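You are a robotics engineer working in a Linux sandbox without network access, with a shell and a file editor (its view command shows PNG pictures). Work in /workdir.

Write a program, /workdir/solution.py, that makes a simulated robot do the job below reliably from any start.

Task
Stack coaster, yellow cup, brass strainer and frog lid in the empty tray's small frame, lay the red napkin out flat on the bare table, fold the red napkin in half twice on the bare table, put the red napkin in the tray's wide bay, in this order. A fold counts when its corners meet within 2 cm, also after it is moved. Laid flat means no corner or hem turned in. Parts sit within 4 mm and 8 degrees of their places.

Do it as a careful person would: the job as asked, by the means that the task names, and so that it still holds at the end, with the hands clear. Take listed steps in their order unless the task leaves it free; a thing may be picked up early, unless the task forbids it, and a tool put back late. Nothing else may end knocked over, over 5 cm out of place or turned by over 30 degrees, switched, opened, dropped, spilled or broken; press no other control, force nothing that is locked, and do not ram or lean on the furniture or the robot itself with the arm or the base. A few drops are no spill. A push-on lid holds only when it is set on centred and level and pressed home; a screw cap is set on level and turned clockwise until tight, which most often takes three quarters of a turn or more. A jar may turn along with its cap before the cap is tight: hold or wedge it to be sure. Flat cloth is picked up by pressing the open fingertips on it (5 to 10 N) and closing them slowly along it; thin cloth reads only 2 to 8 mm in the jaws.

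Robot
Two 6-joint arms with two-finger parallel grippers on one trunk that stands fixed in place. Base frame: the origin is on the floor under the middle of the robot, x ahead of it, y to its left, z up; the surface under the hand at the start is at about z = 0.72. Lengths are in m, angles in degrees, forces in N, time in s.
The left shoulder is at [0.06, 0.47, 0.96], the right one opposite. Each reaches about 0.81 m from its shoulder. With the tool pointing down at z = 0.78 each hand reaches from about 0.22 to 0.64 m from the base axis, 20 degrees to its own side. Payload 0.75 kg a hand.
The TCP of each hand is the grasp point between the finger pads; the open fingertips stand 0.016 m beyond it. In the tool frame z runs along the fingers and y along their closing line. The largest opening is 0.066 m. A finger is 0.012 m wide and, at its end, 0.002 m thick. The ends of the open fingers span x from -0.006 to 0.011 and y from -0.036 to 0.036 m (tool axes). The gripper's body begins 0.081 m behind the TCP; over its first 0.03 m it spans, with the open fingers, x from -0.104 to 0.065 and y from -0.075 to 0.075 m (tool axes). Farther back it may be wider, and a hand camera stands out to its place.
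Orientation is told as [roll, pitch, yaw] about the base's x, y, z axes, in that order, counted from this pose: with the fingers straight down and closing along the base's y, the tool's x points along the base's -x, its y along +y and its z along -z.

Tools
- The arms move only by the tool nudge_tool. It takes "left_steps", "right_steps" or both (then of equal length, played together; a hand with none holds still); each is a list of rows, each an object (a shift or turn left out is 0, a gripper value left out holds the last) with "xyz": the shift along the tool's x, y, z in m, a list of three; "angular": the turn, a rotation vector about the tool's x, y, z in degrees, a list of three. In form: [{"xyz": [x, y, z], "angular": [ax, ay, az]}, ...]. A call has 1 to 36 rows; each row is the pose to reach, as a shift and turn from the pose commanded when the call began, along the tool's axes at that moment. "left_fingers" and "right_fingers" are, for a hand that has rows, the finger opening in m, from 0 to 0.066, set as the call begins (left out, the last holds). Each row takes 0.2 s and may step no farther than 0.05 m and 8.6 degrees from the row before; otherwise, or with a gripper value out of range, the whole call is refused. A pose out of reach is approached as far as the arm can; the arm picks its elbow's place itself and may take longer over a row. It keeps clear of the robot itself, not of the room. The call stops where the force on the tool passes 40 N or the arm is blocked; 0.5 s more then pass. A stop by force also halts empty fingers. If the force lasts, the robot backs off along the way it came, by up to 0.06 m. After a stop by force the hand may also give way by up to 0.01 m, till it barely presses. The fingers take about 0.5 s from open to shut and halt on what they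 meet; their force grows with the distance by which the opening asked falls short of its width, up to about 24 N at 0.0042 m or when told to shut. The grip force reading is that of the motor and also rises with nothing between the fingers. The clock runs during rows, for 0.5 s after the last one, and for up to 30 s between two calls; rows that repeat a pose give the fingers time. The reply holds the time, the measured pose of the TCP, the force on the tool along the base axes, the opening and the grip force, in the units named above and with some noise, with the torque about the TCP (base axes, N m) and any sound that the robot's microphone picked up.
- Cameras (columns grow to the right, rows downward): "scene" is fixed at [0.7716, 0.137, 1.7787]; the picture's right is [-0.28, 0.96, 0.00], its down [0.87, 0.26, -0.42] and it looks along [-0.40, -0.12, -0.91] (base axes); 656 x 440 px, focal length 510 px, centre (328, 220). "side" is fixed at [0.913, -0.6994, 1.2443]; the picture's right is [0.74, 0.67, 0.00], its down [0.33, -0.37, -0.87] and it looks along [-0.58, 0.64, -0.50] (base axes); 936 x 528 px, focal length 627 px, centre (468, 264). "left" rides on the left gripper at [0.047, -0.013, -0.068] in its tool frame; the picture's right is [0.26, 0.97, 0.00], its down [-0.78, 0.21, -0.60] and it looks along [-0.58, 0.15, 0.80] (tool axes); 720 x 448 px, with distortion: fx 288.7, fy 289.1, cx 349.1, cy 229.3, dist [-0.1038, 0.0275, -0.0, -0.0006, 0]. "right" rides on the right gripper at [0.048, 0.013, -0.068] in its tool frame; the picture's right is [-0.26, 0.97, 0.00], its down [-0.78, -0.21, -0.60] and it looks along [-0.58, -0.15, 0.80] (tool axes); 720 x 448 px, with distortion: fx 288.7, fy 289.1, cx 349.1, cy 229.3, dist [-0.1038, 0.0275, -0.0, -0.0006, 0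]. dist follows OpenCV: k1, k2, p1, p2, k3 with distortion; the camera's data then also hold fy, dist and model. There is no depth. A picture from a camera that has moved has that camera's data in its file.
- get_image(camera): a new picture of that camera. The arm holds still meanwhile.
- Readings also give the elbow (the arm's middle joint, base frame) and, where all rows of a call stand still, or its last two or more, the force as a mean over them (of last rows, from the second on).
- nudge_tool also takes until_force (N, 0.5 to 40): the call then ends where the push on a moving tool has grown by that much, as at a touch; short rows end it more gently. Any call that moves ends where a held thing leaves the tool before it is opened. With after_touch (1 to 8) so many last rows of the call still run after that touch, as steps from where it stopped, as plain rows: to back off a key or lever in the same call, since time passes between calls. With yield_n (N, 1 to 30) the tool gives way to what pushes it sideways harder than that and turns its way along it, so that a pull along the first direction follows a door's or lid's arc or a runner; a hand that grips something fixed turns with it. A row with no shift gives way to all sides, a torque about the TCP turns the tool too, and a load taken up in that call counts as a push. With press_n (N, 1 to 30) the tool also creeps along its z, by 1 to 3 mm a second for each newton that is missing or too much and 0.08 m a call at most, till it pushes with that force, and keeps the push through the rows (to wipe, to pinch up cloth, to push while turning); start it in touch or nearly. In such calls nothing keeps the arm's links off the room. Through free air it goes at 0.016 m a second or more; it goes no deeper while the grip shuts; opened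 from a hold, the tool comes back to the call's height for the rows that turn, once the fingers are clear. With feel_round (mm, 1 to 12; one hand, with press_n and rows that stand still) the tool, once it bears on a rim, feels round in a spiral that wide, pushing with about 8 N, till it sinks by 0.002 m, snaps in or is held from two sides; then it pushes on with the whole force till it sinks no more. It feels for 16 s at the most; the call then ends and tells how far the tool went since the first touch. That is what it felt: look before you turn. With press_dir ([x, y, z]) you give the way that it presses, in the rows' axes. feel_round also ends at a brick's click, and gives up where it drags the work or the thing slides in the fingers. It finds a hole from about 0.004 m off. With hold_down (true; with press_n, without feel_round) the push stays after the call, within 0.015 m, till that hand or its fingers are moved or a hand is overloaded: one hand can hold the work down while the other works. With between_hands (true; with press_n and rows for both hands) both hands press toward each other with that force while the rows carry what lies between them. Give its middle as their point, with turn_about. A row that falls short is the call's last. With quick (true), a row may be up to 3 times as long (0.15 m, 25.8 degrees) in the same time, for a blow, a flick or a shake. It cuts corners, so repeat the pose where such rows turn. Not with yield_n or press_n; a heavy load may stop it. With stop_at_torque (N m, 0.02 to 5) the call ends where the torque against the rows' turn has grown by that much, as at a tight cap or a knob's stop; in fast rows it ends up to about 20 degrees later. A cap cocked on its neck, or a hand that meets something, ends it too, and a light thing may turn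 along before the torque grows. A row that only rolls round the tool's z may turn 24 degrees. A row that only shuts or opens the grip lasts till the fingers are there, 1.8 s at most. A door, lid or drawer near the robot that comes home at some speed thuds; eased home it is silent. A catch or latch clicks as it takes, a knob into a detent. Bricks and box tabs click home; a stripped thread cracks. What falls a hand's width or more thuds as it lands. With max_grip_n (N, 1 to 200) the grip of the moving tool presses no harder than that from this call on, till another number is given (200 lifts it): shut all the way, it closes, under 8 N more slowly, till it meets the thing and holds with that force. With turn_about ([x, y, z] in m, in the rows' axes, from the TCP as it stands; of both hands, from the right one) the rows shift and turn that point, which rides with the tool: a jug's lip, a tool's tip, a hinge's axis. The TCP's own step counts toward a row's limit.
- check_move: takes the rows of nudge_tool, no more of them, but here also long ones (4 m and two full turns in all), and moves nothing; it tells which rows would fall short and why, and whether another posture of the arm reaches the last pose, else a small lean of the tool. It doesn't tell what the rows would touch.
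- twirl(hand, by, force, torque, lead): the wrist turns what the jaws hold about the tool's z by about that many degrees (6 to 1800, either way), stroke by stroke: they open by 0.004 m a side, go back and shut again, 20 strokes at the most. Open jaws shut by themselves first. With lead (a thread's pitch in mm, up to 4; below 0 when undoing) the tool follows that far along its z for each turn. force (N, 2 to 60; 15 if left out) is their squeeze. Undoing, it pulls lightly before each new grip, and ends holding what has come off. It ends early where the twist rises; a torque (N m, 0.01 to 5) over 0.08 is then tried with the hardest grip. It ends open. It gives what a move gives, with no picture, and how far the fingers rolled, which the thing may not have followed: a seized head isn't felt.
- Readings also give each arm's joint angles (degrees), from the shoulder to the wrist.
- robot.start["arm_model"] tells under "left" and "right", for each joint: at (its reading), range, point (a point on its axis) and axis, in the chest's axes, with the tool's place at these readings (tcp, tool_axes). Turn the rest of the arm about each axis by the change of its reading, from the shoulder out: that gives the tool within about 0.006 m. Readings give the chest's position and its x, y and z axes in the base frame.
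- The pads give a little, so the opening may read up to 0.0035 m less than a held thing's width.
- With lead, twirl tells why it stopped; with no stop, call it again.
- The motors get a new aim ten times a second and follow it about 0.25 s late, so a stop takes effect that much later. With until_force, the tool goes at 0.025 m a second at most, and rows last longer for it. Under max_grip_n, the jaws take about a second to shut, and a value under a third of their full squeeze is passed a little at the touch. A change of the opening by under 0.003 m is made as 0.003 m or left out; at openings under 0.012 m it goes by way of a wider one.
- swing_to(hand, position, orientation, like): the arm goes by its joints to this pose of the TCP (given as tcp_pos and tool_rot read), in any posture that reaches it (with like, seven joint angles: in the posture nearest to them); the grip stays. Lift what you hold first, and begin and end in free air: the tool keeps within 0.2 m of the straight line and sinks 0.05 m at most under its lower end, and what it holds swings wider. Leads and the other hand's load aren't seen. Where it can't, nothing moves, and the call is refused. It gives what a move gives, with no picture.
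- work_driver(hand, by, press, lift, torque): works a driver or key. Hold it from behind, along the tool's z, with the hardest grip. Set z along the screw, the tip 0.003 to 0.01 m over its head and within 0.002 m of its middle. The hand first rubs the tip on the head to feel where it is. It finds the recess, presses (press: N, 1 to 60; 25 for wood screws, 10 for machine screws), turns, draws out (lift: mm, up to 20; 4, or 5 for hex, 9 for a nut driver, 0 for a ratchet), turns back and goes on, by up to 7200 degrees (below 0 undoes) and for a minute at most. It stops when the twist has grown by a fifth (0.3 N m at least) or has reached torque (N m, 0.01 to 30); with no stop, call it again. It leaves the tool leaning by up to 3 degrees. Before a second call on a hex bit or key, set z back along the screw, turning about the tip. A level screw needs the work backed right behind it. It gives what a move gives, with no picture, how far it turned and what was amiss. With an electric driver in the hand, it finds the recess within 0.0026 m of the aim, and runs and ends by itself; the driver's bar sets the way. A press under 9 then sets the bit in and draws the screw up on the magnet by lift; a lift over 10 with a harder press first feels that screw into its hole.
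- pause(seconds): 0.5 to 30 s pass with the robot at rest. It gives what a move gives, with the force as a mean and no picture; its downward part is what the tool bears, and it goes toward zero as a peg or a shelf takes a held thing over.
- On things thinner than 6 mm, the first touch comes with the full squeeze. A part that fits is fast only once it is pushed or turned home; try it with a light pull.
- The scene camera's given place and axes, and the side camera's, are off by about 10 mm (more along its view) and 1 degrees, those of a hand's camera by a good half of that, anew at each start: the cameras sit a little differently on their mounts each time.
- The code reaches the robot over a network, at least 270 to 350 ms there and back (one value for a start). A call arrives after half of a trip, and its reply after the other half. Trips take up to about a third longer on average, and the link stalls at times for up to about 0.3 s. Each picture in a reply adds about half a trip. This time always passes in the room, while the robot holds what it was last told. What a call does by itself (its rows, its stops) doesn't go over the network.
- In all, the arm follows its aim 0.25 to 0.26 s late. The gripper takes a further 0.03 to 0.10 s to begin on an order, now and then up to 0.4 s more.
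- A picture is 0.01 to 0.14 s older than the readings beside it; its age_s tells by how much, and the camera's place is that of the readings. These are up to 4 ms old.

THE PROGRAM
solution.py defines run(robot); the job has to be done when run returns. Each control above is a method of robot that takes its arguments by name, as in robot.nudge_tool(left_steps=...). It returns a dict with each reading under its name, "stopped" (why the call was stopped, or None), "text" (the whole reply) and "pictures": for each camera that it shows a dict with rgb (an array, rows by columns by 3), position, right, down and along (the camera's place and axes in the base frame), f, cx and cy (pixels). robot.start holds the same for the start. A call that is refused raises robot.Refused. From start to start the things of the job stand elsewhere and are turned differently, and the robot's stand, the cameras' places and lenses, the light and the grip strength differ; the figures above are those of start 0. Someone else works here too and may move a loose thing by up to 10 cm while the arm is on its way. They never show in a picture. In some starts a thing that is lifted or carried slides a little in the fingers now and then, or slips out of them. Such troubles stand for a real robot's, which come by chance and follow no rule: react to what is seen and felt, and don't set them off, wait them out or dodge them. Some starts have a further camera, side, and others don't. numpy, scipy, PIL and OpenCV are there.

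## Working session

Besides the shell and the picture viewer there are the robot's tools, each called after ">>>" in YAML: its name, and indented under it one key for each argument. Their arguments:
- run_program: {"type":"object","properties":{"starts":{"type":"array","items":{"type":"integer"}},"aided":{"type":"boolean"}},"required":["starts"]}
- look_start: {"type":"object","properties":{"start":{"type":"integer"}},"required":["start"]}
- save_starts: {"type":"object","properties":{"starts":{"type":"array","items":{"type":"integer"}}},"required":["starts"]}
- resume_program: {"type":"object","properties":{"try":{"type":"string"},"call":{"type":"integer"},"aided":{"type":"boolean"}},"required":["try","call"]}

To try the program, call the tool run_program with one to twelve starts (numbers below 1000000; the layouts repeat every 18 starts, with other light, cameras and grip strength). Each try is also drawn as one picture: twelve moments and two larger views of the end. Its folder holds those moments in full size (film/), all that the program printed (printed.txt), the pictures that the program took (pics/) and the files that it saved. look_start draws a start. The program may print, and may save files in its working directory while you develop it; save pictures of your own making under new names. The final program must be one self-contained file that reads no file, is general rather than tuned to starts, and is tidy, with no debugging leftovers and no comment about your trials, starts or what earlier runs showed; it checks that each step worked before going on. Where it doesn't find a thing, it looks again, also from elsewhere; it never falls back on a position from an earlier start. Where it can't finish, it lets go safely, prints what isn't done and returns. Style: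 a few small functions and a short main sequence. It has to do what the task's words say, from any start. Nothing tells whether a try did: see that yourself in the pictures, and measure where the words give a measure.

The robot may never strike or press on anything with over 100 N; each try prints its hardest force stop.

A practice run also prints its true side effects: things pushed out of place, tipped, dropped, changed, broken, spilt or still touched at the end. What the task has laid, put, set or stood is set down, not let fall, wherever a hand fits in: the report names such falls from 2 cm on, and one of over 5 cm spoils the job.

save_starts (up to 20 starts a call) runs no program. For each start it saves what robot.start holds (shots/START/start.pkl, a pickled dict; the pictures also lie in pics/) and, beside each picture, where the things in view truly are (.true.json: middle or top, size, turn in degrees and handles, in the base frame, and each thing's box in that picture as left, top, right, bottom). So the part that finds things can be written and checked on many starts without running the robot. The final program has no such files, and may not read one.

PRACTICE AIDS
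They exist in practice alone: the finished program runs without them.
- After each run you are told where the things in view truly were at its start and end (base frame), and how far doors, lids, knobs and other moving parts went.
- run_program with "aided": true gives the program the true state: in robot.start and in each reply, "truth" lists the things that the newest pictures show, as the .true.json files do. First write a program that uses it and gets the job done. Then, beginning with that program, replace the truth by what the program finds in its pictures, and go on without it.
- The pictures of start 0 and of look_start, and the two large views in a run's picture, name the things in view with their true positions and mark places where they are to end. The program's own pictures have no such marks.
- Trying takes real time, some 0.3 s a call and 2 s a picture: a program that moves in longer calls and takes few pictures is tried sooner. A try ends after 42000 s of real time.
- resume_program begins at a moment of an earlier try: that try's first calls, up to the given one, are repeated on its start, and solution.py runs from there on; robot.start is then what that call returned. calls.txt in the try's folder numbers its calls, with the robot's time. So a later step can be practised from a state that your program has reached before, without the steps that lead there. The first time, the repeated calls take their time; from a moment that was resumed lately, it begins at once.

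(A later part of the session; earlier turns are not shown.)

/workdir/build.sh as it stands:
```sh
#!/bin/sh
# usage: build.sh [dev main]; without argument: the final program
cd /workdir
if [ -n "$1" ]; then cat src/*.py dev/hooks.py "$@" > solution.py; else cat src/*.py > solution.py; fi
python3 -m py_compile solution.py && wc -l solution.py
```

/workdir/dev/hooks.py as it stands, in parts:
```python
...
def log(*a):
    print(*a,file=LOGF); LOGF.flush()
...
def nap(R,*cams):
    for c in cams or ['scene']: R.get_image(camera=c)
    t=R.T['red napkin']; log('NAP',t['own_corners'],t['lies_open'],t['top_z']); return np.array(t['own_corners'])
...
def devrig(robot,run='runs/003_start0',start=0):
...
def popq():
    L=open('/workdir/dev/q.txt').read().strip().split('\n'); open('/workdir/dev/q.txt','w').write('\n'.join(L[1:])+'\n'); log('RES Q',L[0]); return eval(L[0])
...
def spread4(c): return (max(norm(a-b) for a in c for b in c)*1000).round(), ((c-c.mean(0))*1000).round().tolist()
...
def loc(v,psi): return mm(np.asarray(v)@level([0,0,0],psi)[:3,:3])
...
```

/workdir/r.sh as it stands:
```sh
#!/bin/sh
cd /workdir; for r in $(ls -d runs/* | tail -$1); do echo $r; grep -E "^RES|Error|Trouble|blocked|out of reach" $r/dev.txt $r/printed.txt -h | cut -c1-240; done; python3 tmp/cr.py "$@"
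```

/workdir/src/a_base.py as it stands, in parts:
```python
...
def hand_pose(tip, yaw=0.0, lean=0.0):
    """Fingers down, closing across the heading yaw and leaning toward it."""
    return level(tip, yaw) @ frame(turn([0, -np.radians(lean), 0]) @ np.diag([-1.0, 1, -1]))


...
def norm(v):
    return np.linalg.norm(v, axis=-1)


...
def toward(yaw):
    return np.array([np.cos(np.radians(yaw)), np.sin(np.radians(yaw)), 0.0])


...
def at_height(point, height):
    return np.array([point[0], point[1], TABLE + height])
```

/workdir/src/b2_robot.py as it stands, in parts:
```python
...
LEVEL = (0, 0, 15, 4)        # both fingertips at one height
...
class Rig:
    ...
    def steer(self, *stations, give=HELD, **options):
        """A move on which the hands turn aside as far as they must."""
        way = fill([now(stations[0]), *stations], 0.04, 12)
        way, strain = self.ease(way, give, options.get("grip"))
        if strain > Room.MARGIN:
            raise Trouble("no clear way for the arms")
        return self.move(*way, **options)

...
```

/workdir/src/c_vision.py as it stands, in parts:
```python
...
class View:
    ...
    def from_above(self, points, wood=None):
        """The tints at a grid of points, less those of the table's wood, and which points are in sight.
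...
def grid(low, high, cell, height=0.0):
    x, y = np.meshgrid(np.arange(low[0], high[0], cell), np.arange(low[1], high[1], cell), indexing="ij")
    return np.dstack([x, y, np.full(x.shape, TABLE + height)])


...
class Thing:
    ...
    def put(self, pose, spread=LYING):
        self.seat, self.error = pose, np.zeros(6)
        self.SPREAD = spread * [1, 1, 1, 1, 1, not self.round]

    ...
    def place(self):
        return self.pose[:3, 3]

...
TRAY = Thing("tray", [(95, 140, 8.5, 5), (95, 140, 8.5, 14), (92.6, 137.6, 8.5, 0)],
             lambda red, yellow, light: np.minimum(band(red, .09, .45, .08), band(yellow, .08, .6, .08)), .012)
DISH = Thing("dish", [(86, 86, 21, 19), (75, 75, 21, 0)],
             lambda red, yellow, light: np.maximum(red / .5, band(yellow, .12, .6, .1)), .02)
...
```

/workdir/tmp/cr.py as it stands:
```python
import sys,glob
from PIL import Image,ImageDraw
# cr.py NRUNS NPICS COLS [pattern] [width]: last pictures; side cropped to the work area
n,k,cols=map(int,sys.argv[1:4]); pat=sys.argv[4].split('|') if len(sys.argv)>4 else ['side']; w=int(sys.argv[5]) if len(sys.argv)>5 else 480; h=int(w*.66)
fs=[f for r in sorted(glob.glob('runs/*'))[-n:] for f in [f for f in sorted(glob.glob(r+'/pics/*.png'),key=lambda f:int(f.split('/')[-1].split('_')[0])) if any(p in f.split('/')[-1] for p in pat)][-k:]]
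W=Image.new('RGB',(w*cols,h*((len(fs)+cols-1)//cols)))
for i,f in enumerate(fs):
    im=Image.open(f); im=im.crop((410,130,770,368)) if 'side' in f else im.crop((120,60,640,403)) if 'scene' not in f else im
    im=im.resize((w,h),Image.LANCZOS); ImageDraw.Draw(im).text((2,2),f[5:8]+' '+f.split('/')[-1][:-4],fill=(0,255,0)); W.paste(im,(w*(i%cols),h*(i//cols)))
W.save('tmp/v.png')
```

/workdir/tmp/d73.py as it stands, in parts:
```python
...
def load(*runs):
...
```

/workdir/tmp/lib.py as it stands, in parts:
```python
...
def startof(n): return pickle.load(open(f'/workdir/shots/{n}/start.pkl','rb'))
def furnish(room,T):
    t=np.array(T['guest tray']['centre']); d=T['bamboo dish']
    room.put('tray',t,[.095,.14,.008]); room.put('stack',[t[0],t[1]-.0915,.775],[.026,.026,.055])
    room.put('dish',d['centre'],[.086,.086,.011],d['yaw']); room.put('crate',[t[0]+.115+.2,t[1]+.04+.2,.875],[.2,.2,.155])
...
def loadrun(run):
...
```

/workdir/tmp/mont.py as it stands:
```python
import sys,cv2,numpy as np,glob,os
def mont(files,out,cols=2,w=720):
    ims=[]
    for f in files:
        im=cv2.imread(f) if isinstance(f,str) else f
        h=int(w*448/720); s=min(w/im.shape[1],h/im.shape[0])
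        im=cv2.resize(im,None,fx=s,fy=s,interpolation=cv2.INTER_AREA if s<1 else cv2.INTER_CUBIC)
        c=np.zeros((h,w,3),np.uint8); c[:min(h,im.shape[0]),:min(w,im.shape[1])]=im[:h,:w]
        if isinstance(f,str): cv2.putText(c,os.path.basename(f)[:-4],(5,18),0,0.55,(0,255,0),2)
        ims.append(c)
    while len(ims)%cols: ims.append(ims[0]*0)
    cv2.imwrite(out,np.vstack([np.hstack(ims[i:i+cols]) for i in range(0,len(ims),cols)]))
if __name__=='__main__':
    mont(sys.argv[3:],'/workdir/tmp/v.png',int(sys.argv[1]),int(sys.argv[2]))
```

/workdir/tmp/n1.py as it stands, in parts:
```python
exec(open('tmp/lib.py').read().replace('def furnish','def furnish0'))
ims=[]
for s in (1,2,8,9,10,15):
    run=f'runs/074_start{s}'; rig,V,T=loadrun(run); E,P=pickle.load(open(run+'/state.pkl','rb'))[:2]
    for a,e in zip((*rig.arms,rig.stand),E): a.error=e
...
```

View /workdir/tmp/v.png

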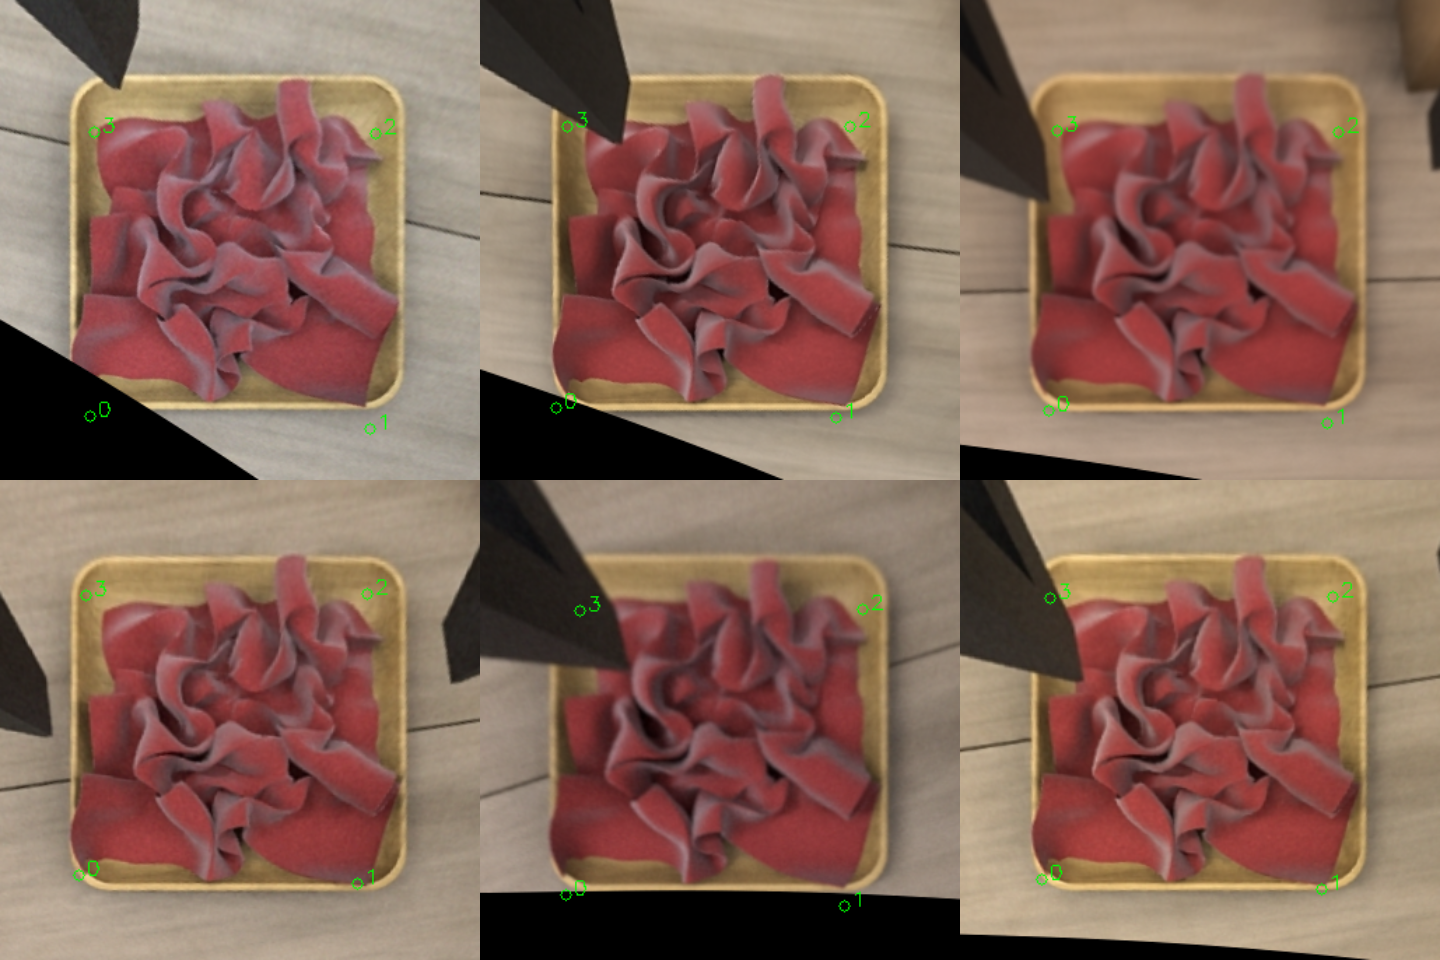

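```bash
cd /workdir && for r in 052 065 067 068; do echo "-- $r"; grep -E "^RES" runs/${r}_start0/dev.txt | cut -c1-330; done; tail -3 dev/q.txt
```

```text
-- 052
RES sweep left [-0. -3.  1.] [-0. -4. -2.] [-3. -8. -2.] w 0.0016
RES sweep right [ 0.  4. -0.] [ 0.  4. -1.] [-1.  6. -1.] w 0.0014
RES span 0.24213579749109027
RES span 0.24056730897747508
RES free (array([0.477, 0.176, 0.721]), array([ 0.281, -0.009,  0.721])) -46.65374946115739 0.26951994360343723
RES span 0.23908892340055943
RES held [array([22., -7., 36.]), array([20.,  3., 47.])]
RES span 0.23816995706562727
RES held [array([ 5., -5., 15.]), array([ 6.,  4., 20.])]
RES err [array([-3.,  3.,  2.]), array([8., 4., 6.])] (array([  4., 260.,   9., 261.]), array([257., 264.]))
RES {'name': 'red napkin', 'centre': [0.42, 0.044, 0.724], 'corners': [[0.557, 0.108, 0.732], [0.467, 0.179, 0.728], [0.28, -0.01, 0.721], [0.375, -0.107, 0.725]], 'top_z': 0.742, 'own_corners': [[0.47, 0.169, 0.721], [0.47, 0.173, 0.723], [0.288, -0.013, 0.727], [0.28, -0.01, 0.721]], 'lies_open': 0.51}
-- 065
RES Q dict(do='f1a f1b')
RES sweep left [-0. -2.  1.] [-0. -3. -2.] [ -5. -10.  -2.] w 0.0016
RES sweep right [ 0.  3. -1.] [ 0.  3. -1.] [ 0.  5. -1.] w 0.0014
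RES f1a 12
RES arc [-13, -1, 0] [10, 0, 0] [0.581 0.113 0.721] [0.315 0.055 0.721]
RES f1 22 L [20, -4, 2] R [1, 7, 10] [ 20. 262.   7. 273.] [0.58  0.124 0.721] [0.316 0.053 0.721]
-- 067
RES Q dict(do='m2a m2b')
RES M [-18, -119] 15.052920769707352
RES pinch 0.0019
RES sweep left [-1. -3. -0.] [-1. -5. -2.] [-1. -7. -2.] w 0.0024
RES tips T,B in hand [-14, 22, 11] [-14, 19, 11] tips [17, -27, 724] [5, -96, 735]
RES m2a 17 free [0.488 0.097 0.724] [0.488 0.078 0.722] held [-16, 21, 12] [-15, 18, 12] tips [-214, -17, 77] [-235, -88, 97]
RES free moved [3, 0, -1]
RES held 24 [[23, 1, 1], [14, -17, 2], [-20, -14, 47], [-21, -16, 48]] ['hd59 t30>-123', 'hd17 t35>104']
RES open [[22, -1, 3], [16, -19, 2], [27, -1, 6], [0, -4, 45]]
RES f2 31 [[28, -24, 3], [21, -42, 1], [34, -22, 6], [28, -20, 22]] 31.0
-- 068
RES Q dict(do='m2b pat ca cb')
RES free moved [2, 0, -1]
RES held 7 [[4, 9, 3], [-2, -9, 2], [-37, -19, 60], [-37, -21, 61]] ['hd59 t31>-120', 'hd16 t36>106']
RES M open [[8, 9, 5], [4, -6, 2], [-28, -14, 59], [-29, -16, 60]]
RES open [[8, 9, 4], [5, -7, 2], [21, 19, 5], [-41, -16, 45]]
RES f2 16 [[8, 9, 2], [5, -7, 2], [21, 20, 4], [14, 23, 12]] 33.0
RES pat 23 0.7214715338012319 (np.float64(33.0), [[-3.0, -4.0, -2.0], [-2.0, -20.0, -1.0], [7.0, 11.0, -1.0], [-2.0, 13.0, 4.0]])
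RES pose hd60 t5>-120
RES sweep left [-2. -4. -1.] [ 0. -6. -1.] [ 2. -9. -2.] w 0.0035
RES in hand [[6, -1, 11], [-7, -3, 4], [20, 0, 22], [20, 2, 19]]
RES hang 31 30.0 0.0035
RES held (np.float64(33.0), [[-4.0, 1.0, -4.0], [-10.0, 7.0, -17.0], [7.0, -4.0, 9.0], [7.0, -3.0, 10.0]]) hd-46 t23>-55
RES bay 43 (np.float64(37.0), [[-2.0, 4.0, -4.0], [-15.0, 15.0, -7.0], [6.0, -12.0, -0.0], [11.0, -6.0, 11.0]]) [54, -57, 741] {'name': 'red napkin', 'centre': [0.382, 0.37, 0.736], 'corners': [[0.452, 0.394, 0.737], [0.332, 0.447, 0.739], [0.331, 0.304, 0.727], [0.445, 0.295, 0.741]], 'top_z': 0.76, 'own_corners': [[0.438, 0.31
```

```bash
cd /workdir && ls runs/068_start0/pics runs/067_start0/pics runs/052_start0/pics | grep -E "left|right|:" | tr '\n' ' '; python3 tmp/mont.py 2 760 $(ls runs/068_start0/pics/*left*.png | tail -4)
```

```text
runs/052_start0/pics: 201_left.json 201_left.png 202_right.json 202_right.png 206_left.json 206_left.png 207_right.json 207_right.png runs/067_start0/pics: 216_right.json 216_right.png 221_right.json 221_right.png 227_left.json 227_left.png 243_left.json 243_left.png runs/068_start0/pics: 246_left.json 246_left.png 253_left.json 253_left.png 260_left.json 260_left.png 274_left.json 274_left.png 
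```

View /workdir/tmp/v.png

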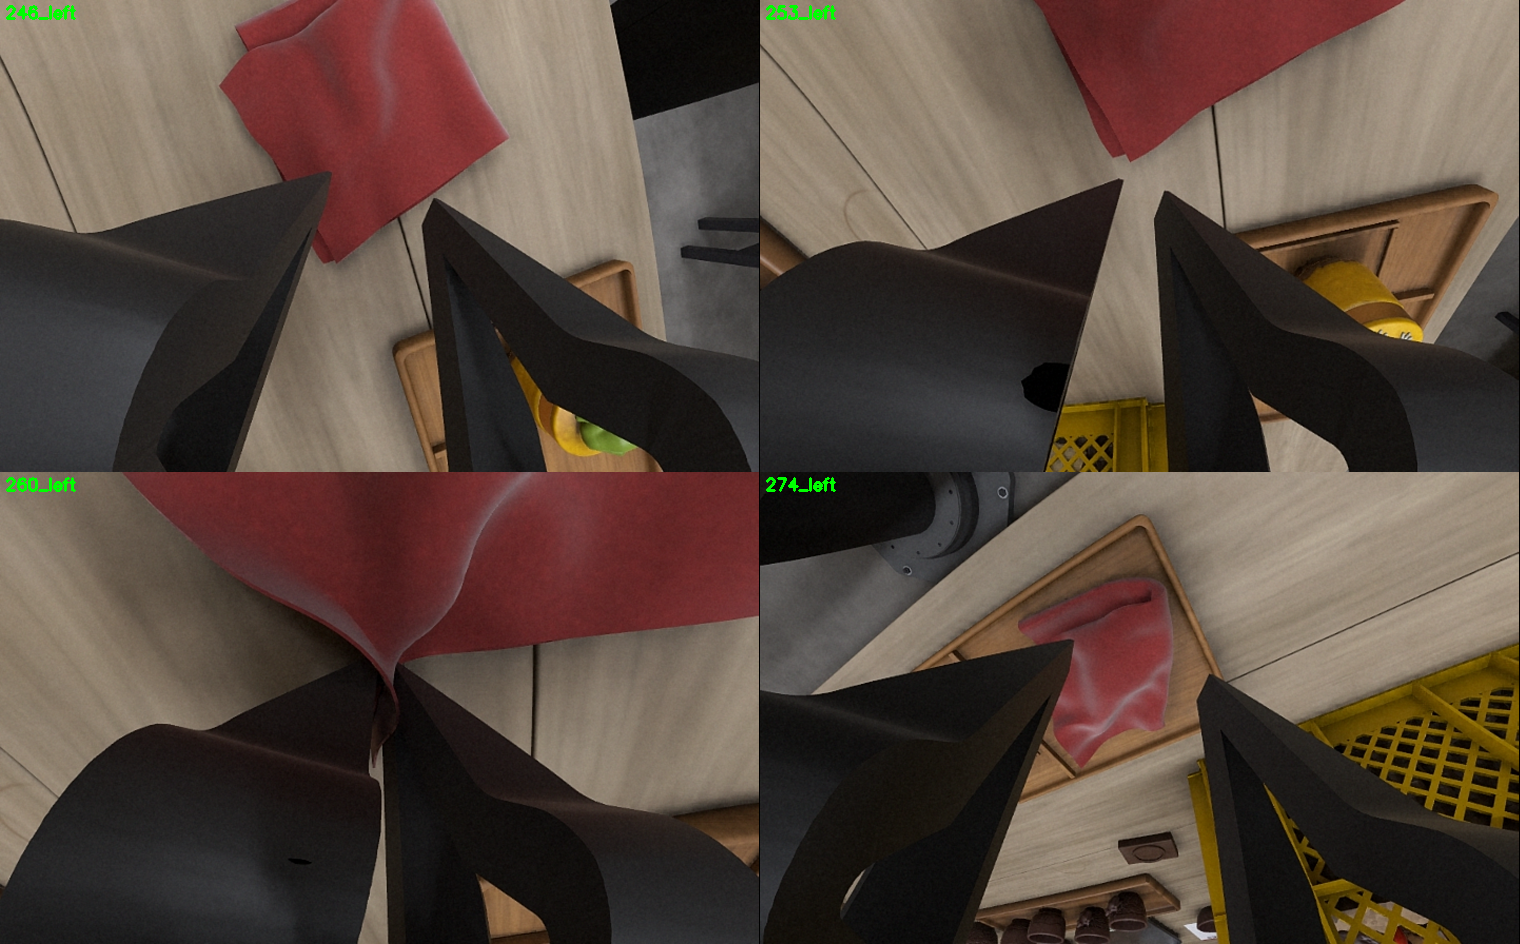

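```bash
cd /workdir && sed -n '205,214p' runs/068_start0/calls.txt | cut -c1-150; head -3 runs/068_start0/calls.txt | cut -c1-200; cat > dev/x10.py <<'E'
def dg(c,o,yaw): return [loc(p-at_height(o,0),yaw) for p in c]
def vpush(R,rig,w=.036,to=-.018,yawoff=0,lean=0,z=.001,psi=15,rep=1,**k):
    """open fingers funnel the corner; to: where the apex ends, along the diagonal from the mean"""
    L=rig.left; c=nap(R); T=c.mean(0)*[1,1,0]; yaw=psi+45; d=toward(yaw); log('RES before',dg(c,T,yaw),spread4(c)[0])
    P=lambda s,h:{L:hand_pose(at_height(T+d*s,h),yaw+yawoff,lean)}
    end=to-(w/2-.006 if not yawoff else 0)
    rig.steer(P(.03,.04),grip=w,give=LEVEL); rig.steer(P(.028,.008),give=LEVEL,speed=.06); rig.steer(P(.026,z),give=LEVEL,speed=.03)
    rig.steer(P(end,z),speed=.03,give=LEVEL,free=False); c=nap(R,'left'); log('RES pushed',dg(c,T,yaw),'tip',loc(L.tip-at_height(T,0),yaw))
    rig.steer(P(end+.025,z+.001),P(end+.03,.06),speed=.05,give=LEVEL); c=nap(R,'left'); log('RES after',dg(c,T,yaw),spread4(c)[0])
def run(robot):
    R,rig=devrig(robot); q=popq()
    for s in q['do'].split(): globals()[s](R,rig,**q)
E
cat > dev/q.txt <<'E'
dict(do='vpush',w=.036)
dict(do='vpush',w=.0,yawoff=-90)
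dict(do='vpush',w=.016)
E
./build.sh dev/x10.py
```

```text
205 336.3 s get_image
206 339.1 s nudge_tool
207 341.0 s nudge_tool
208 342.6 s nudge_tool
209 344.1 s nudge_tool
210 344.5 s get_image
211 345.1 s get_image
212 345.5 s get_image
213 347.2 s nudge_tool
214 348.6 s nudge_tool
1 0.2 s get_image
2 3.9 s nudge_tool
3 5.9 s nudge_tool
1194 solution.py
```

>>> resume_program:
  try: "runs/068_start0"
  call: 210
  aided: true

```text
start 0: the program ran to its end; ended at 356 s after 8 calls; force stops 1, the hardest at 40 N; side effects: dish frog was pushed out of place; cup carved was pushed out of place; cup lotus was pushed out of place; picture: runs/075_start0/film.png
truly, at the start (base frame, m): wooden coaster middle [0.597, 0.286, 0.728], turned 164.0 degrees; yellow guest cup middle [0.587, 0.156, 0.745], turned 103.0 degrees; brass strainer middle [0.428, 0.124, 0.736], turned 94.0 degrees; frog lid middle [0.366, 0.035, 0.737], turned -45.0 degrees; red napkin middle [0.399, -0.296, 0.738], its own corners [[0.318, -0.228, 0.749], [0.323, -0.365, 0.748], [0.481, -0.365, 0.725], [0.466, -0.215, 0.73]], 31% lying open; bare table top [0.493, 0.04, 0.72], turned -90.0 degrees; tray's wide bay top [0.385, 0.364, 0.726], turned -90.0 degrees; guest tray middle [0.385, 0.32, 0.728], turned -90.0 degrees; bamboo dish middle [0.401, -0.297, 0.731], turned -86.0 degrees; spare wooden slat middle [0.692, 0.385, 0.886], turned -90.0 degrees; white-rimmed tasting cup middle [0.795, 0.153, 0.754], turned -160.0 degrees
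truly, at the end (base frame, m): wooden coaster middle [0.665, 0.268, 0.728], turned 167.0 degrees; yellow guest cup middle [0.387, 0.229, 0.751], turned 134.0 degrees; brass strainer middle [0.387, 0.229, 0.77], turned 136.0 degrees; frog lid middle [0.387, 0.228, 0.797], turned 10.0 degrees; red napkin middle [0.45, 0.034, 0.726], its own corners [[0.499, 0.108, 0.722], [0.5, 0.092, 0.722], [0.509, 0.118, 0.724], [0.486, 0.113, 0.737]], 28% lying open; bare table top [0.493, 0.04, 0.72], turned -90.0 degrees; tray's wide bay top [0.385, 0.364, 0.726], turned -90.0 degrees; bamboo dish middle [0.402, -0.297, 0.731], turned -86.0 degrees; guest tray middle [0.385, 0.32, 0.728], turned -90.0 degrees; white-rimmed tasting cup middle [0.795, 0.153, 0.754], turned -160.0 degrees; moss-glazed tasting cup middle [0.799, -0.031, 0.754], turned 150.0 degrees; wooden tea tray middle [0.815, 0.015, 0.73], turned -91.0 degrees; pitted tasting cup middle [0.827, 0.057, 0.756], turned 175.0 degrees; spare wooden slat middle [0.688, 0.399, 0.885], turned -92.0 degrees; tea serving jug middle [0.813, -0.269, 0.764], turned -130.0 degrees; box lid middle [0.62, -0.53, 0.806], turned -85.0 degrees
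truly, parts that move: tea scale tare button slides from 0 (shut) to 2 (open) mm: -0 at the start, -0 to -0 on the way, -0 at the end
```

>>> resume_program:
  try: "runs/068_start0"
  call: 210
  aided: true

```text
start 0: the program ran to its end; ended at 360 s after 8 calls; force stops 0; side effects: dish frog was pushed out of place; cup carved was pushed out of place; cup lotus was pushed out of place; picture: runs/076_start0/film.png
truly, at the start (base frame, m): wooden coaster middle [0.597, 0.286, 0.728], turned 164.0 degrees; yellow guest cup middle [0.587, 0.156, 0.745], turned 103.0 degrees; brass strainer middle [0.428, 0.124, 0.736], turned 94.0 degrees; frog lid middle [0.366, 0.035, 0.737], turned -45.0 degrees; red napkin middle [0.399, -0.296, 0.738], its own corners [[0.318, -0.228, 0.749], [0.323, -0.365, 0.748], [0.481, -0.365, 0.725], [0.466, -0.215, 0.73]], 31% lying open; bare table top [0.493, 0.04, 0.72], turned -90.0 degrees; tray's wide bay top [0.385, 0.364, 0.726], turned -90.0 degrees; guest tray middle [0.385, 0.32, 0.728], turned -90.0 degrees; bamboo dish middle [0.401, -0.297, 0.731], turned -86.0 degrees; spare wooden slat middle [0.692, 0.385, 0.886], turned -90.0 degrees; white-rimmed tasting cup middle [0.795, 0.153, 0.754], turned -160.0 degrees
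truly, at the end (base frame, m): wooden coaster middle [0.665, 0.268, 0.728], turned 167.0 degrees; yellow guest cup middle [0.387, 0.229, 0.751], turned 134.0 degrees; brass strainer middle [0.387, 0.229, 0.77], turned 136.0 degrees; frog lid middle [0.387, 0.228, 0.797], turned 10.0 degrees; red napkin middle [0.448, 0.029, 0.726], its own corners [[0.495, 0.102, 0.721], [0.496, 0.085, 0.721], [0.505, 0.119, 0.721], [0.489, 0.107, 0.731]], 29% lying open; bare table top [0.493, 0.04, 0.72], turned -90.0 degrees; tray's wide bay top [0.385, 0.364, 0.726], turned -90.0 degrees; bamboo dish middle [0.402, -0.297, 0.731], turned -86.0 degrees; guest tray middle [0.385, 0.32, 0.728], turned -90.0 degrees; white-rimmed tasting cup middle [0.795, 0.153, 0.754], turned -160.0 degrees; moss-glazed tasting cup middle [0.799, -0.031, 0.754], turned 150.0 degrees; pitted tasting cup middle [0.827, 0.057, 0.756], turned 175.0 degrees; wooden tea tray middle [0.815, 0.015, 0.73], turned -91.0 degrees; spare wooden slat middle [0.688, 0.399, 0.885], turned -92.0 degrees; tea serving jug middle [0.813, -0.269, 0.764], turned -130.0 degrees; box lid middle [0.62, -0.53, 0.806], turned -85.0 degrees
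```

>>> resume_program:
  try: "runs/068_start0"
  call: 210
  aided: true

```text
start 0: the program ran to its end; ended at 356 s after 8 calls; force stops 0; side effects: dish frog was pushed out of place; cup carved was pushed out of place; cup lotus was pushed out of place; picture: runs/077_start0/film.png
truly, at the start (base frame, m): wooden coaster middle [0.597, 0.286, 0.728], turned 164.0 degrees; yellow guest cup middle [0.587, 0.156, 0.745], turned 103.0 degrees; brass strainer middle [0.428, 0.124, 0.736], turned 94.0 degrees; frog lid middle [0.366, 0.035, 0.737], turned -45.0 degrees; red napkin middle [0.399, -0.296, 0.738], its own corners [[0.318, -0.228, 0.749], [0.323, -0.365, 0.748], [0.481, -0.365, 0.725], [0.466, -0.215, 0.73]], 31% lying open; bare table top [0.493, 0.04, 0.72], turned -90.0 degrees; tray's wide bay top [0.385, 0.364, 0.726], turned -90.0 degrees; guest tray middle [0.385, 0.32, 0.728], turned -90.0 degrees; bamboo dish middle [0.401, -0.297, 0.731], turned -86.0 degrees; spare wooden slat middle [0.692, 0.385, 0.886], turned -90.0 degrees; white-rimmed tasting cup middle [0.795, 0.153, 0.754], turned -160.0 degrees
truly, at the end (base frame, m): wooden coaster middle [0.665, 0.268, 0.728], turned 167.0 degrees; yellow guest cup middle [0.387, 0.229, 0.751], turned 134.0 degrees; brass strainer middle [0.387, 0.229, 0.77], turned 136.0 degrees; frog lid middle [0.387, 0.228, 0.797], turned 10.0 degrees; red napkin middle [0.446, 0.025, 0.726], its own corners [[0.494, 0.099, 0.722], [0.495, 0.083, 0.722], [0.503, 0.112, 0.724], [0.483, 0.1, 0.727]], 28% lying open; bare table top [0.493, 0.04, 0.72], turned -90.0 degrees; tray's wide bay top [0.385, 0.364, 0.726], turned -90.0 degrees; bamboo dish middle [0.402,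 -0.297, 0.731], turned -86.0 degrees; guest tray middle [0.385, 0.32, 0.728], turned -90.0 degrees; white-rimmed tasting cup middle [0.795, 0.153, 0.754], turned -160.0 degrees; moss-glazed tasting cup middle [0.799, -0.031, 0.754], turned 150.0 degrees; pitted tasting cup middle [0.827, 0.057, 0.756], turned 175.0 degrees; wooden tea tray middle [0.815, 0.015, 0.73], turned -91.0 degrees; spare wooden slat middle [0.688, 0.399, 0.885], turned -92.0 degrees; tea serving jug middle [0.813, -0.269, 0.764], turned -130.0 degrees; box lid middle [0.62, -0.53, 0.806], turned -85.0 degrees
```

```bash
cd /workdir && ./r.sh 3 2 2 left 600
```

```text
runs/075_start0
RES Q dict(do='vpush',w=.036)
RES before [[-5, 1, 1], [-18, -8, 2], [13, -1, 2], [10, 8, 7]] 33.0
RES pushed [[-6, 0, 3], [-19, -9, 2], [-6, 4, 25], [-27, 15, 21]] tip [-29, -1, 1]
RES after [[5, 1, 2], [-8, -8, 2], [19, -3, 4], [3, 15, 17]] 29.0
runs/076_start0
RES Q dict(do='vpush',w=.0,yawoff=-90)
RES before [[-5, 1, 1], [-18, -8, 2], [13, -1, 2], [10, 8, 7]] 33.0
RES pushed [[-20, 1, 0], [-28, -9, 1], [-3, -1, 0], [-22, 9, 4]] tip [-15, 0, 0]
RES after [[-2, 1, 1], [-16, -8, 1], [18, 1, 1], [-1, 9, 11]] 35.0
runs/077_start0
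RES Q dict(do='vpush',w=.016)
RES before [[-5, 1, 1], [-18, -8, 2], [13, -1, 2], [10, 8, 7]] 33.0
RES pushed [[-5, 1, 1], [-18, -8, 2], [10, -1, 4], [-31, 8, 8]] tip [-19, -1, 1]
RES after [[-5, 1, 2], [-18, -8, 2], [11, -1, 4], [-10, 11, 7]] 30.0
```

View /workdir/tmp/v.png

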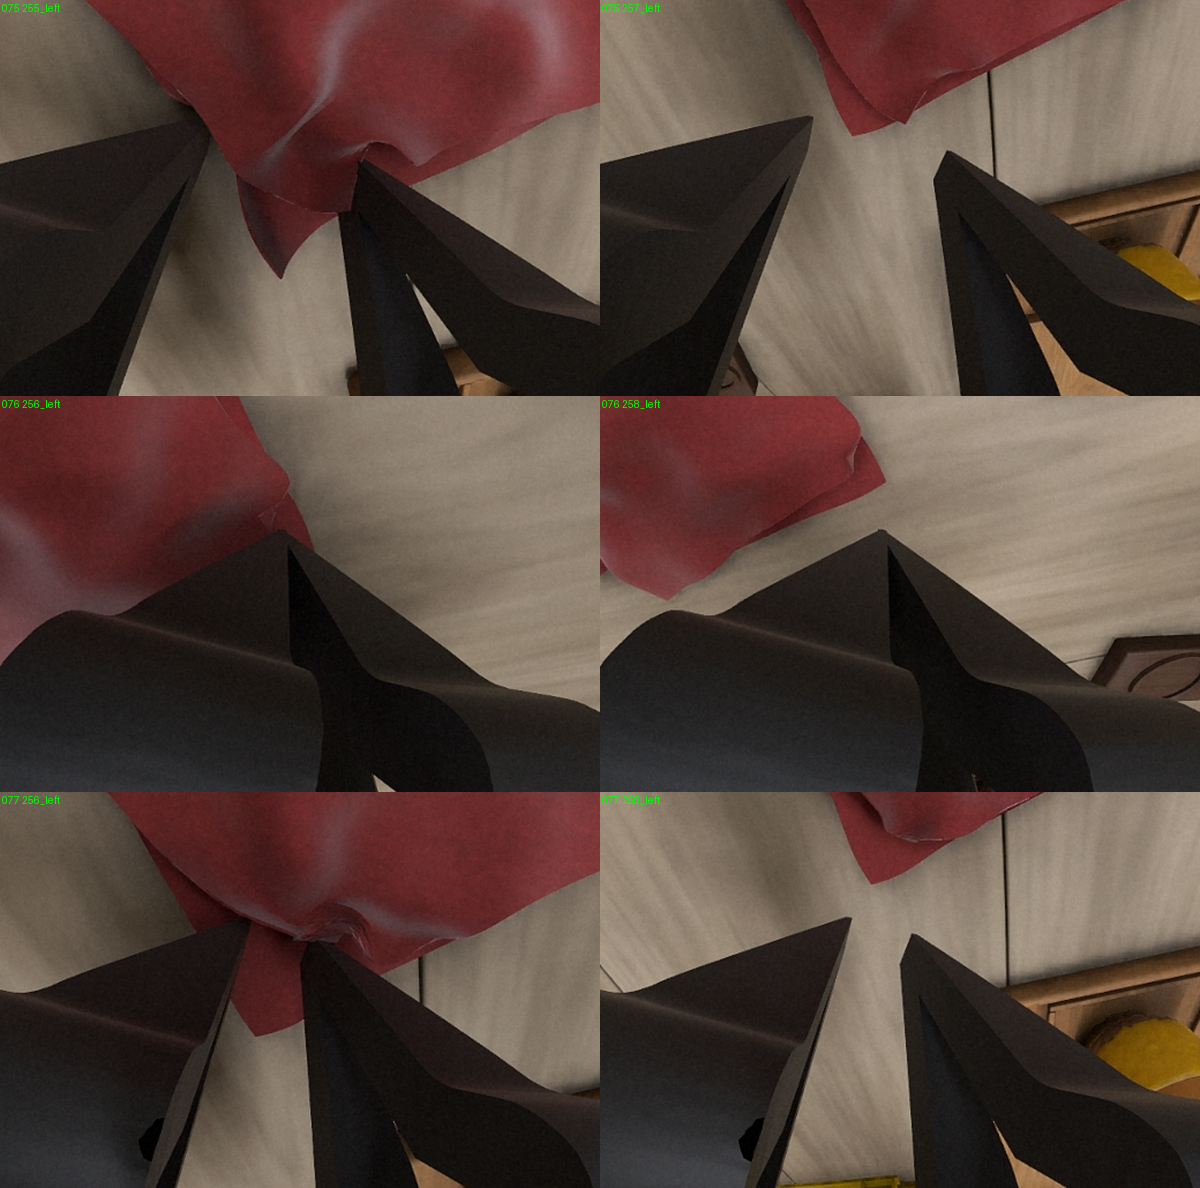

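```bash
cd /workdir
cat > tmp/e1.py <<'E'
exec(open('tmp/lib.py').read().replace('def furnish','def furnish0'))
for s in (1,2,8,9,10,15):
    run=f'runs/074_start{s}'; rig,V,T=loadrun(run); E,P=pickle.load(open(run+'/state.pkl','rb'))[:2]
    for a,e in zip((*rig.arms,rig.stand),E): a.error=e
    TRAY.put(P[0]); DISH.put(P[1]); v=V[0]
    pts=grid([TRAY.place[0]-.2,DISH.place[1]+.13],TRAY.place-[.085,.15,0],.003)
    t,seen=v.from_above(pts)
    prof=np.array([np.median(r[k],0) if k.sum()>5 else [np.nan]*3 for r,k in zip(t,seen)])
    step=norm((prof[2:]-prof[:-2])*[3,3,1])
    print(s,'edge',(pts[1:-1,0,0][np.nanargmax(step)]-TRAY.place[0]).round(3),(step*100).round().tolist())
E
python3 tmp/e1.py | cut -c1-330
```

```text
1 edge -0.134 [6.0, 7.0, 5.0, 3.0, 3.0, 1.0, 2.0, 7.0, 5.0, 3.0, 2.0, 2.0, 3.0, 3.0, 4.0, 5.0, 6.0, 5.0, 3.0, 36.0, 104.0, 114.0, 40.0, 6.0, 3.0, 0.0, 3.0, 4.0, 4.0, 5.0, 3.0, 0.0, 1.0, 2.0, 2.0, 1.0, 1.0]
2 edge -0.137 [4.0, 3.0, 3.0, 3.0, 7.0, 7.0, 3.0, 3.0, 2.0, 4.0, 6.0, 4.0, 2.0, 1.0, 2.0, 1.0, 1.0, 3.0, 10.0, 21.0, 32.0, 29.0, 13.0, 6.0, 2.0, 2.0, 3.0, 3.0, 3.0, 3.0, 1.0, 1.0, 2.0, 3.0, 2.0, 1.0, 1.0]
8 edge -0.137 [5.0, 1.0, 1.0, 2.0, 2.0, 3.0, 4.0, 2.0, 2.0, 1.0, 1.0, 3.0, 4.0, 3.0, 3.0, 5.0, 5.0, 7.0, 18.0, 35.0, 75.0, 63.0, 16.0, 5.0, 3.0, 1.0, 3.0, 2.0, 3.0, 3.0, 2.0, 1.0, 1.0, 3.0, 3.0, 1.0, 1.0]
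9 edge -0.14 [3.0, 2.0, 1.0, 2.0, 2.0, 2.0, 1.0, 1.0, 3.0, 3.0, 1.0, 1.0, 1.0, 0.0, 1.0, 1.0, 2.0, 13.0, 47.0, 106.0, 72.0, 10.0, 6.0, 2.0, 3.0, 4.0, 3.0, 5.0, 4.0, 1.0, 1.0, 2.0, 2.0, 2.0, 0.0, 1.0, 2.0]
10 edge -0.137 [26.0, 24.0, 20.0, 12.0, 9.0, 8.0, 6.0, 5.0, 4.0, 2.0, 1.0, 1.0, 1.0, 1.0, 1.0, 1.0, 2.0, 10.0, 27.0, 51.0, 60.0, 22.0, 7.0, 3.0, 1.0, 4.0, 3.0, 3.0, 3.0, 1.0, 1.0, 1.0, 2.0, 3.0, 1.0, 1.0, 0.0]
15 edge -0.14 [21.0, 22.0, 18.0, 11.0, 11.0, 9.0, 7.0, 6.0, 4.0, 2.0, 2.0, 1.0, 1.0, 1.0, 1.0, 2.0, 4.0, 15.0, 28.0, 48.0, 47.0, 20.0, 7.0, 4.0, 0.0, 3.0, 2.0, 2.0, 3.0, 1.0, 0.0, 1.0, 2.0, 2.0, 2.0, 2.0, 2.0]
```

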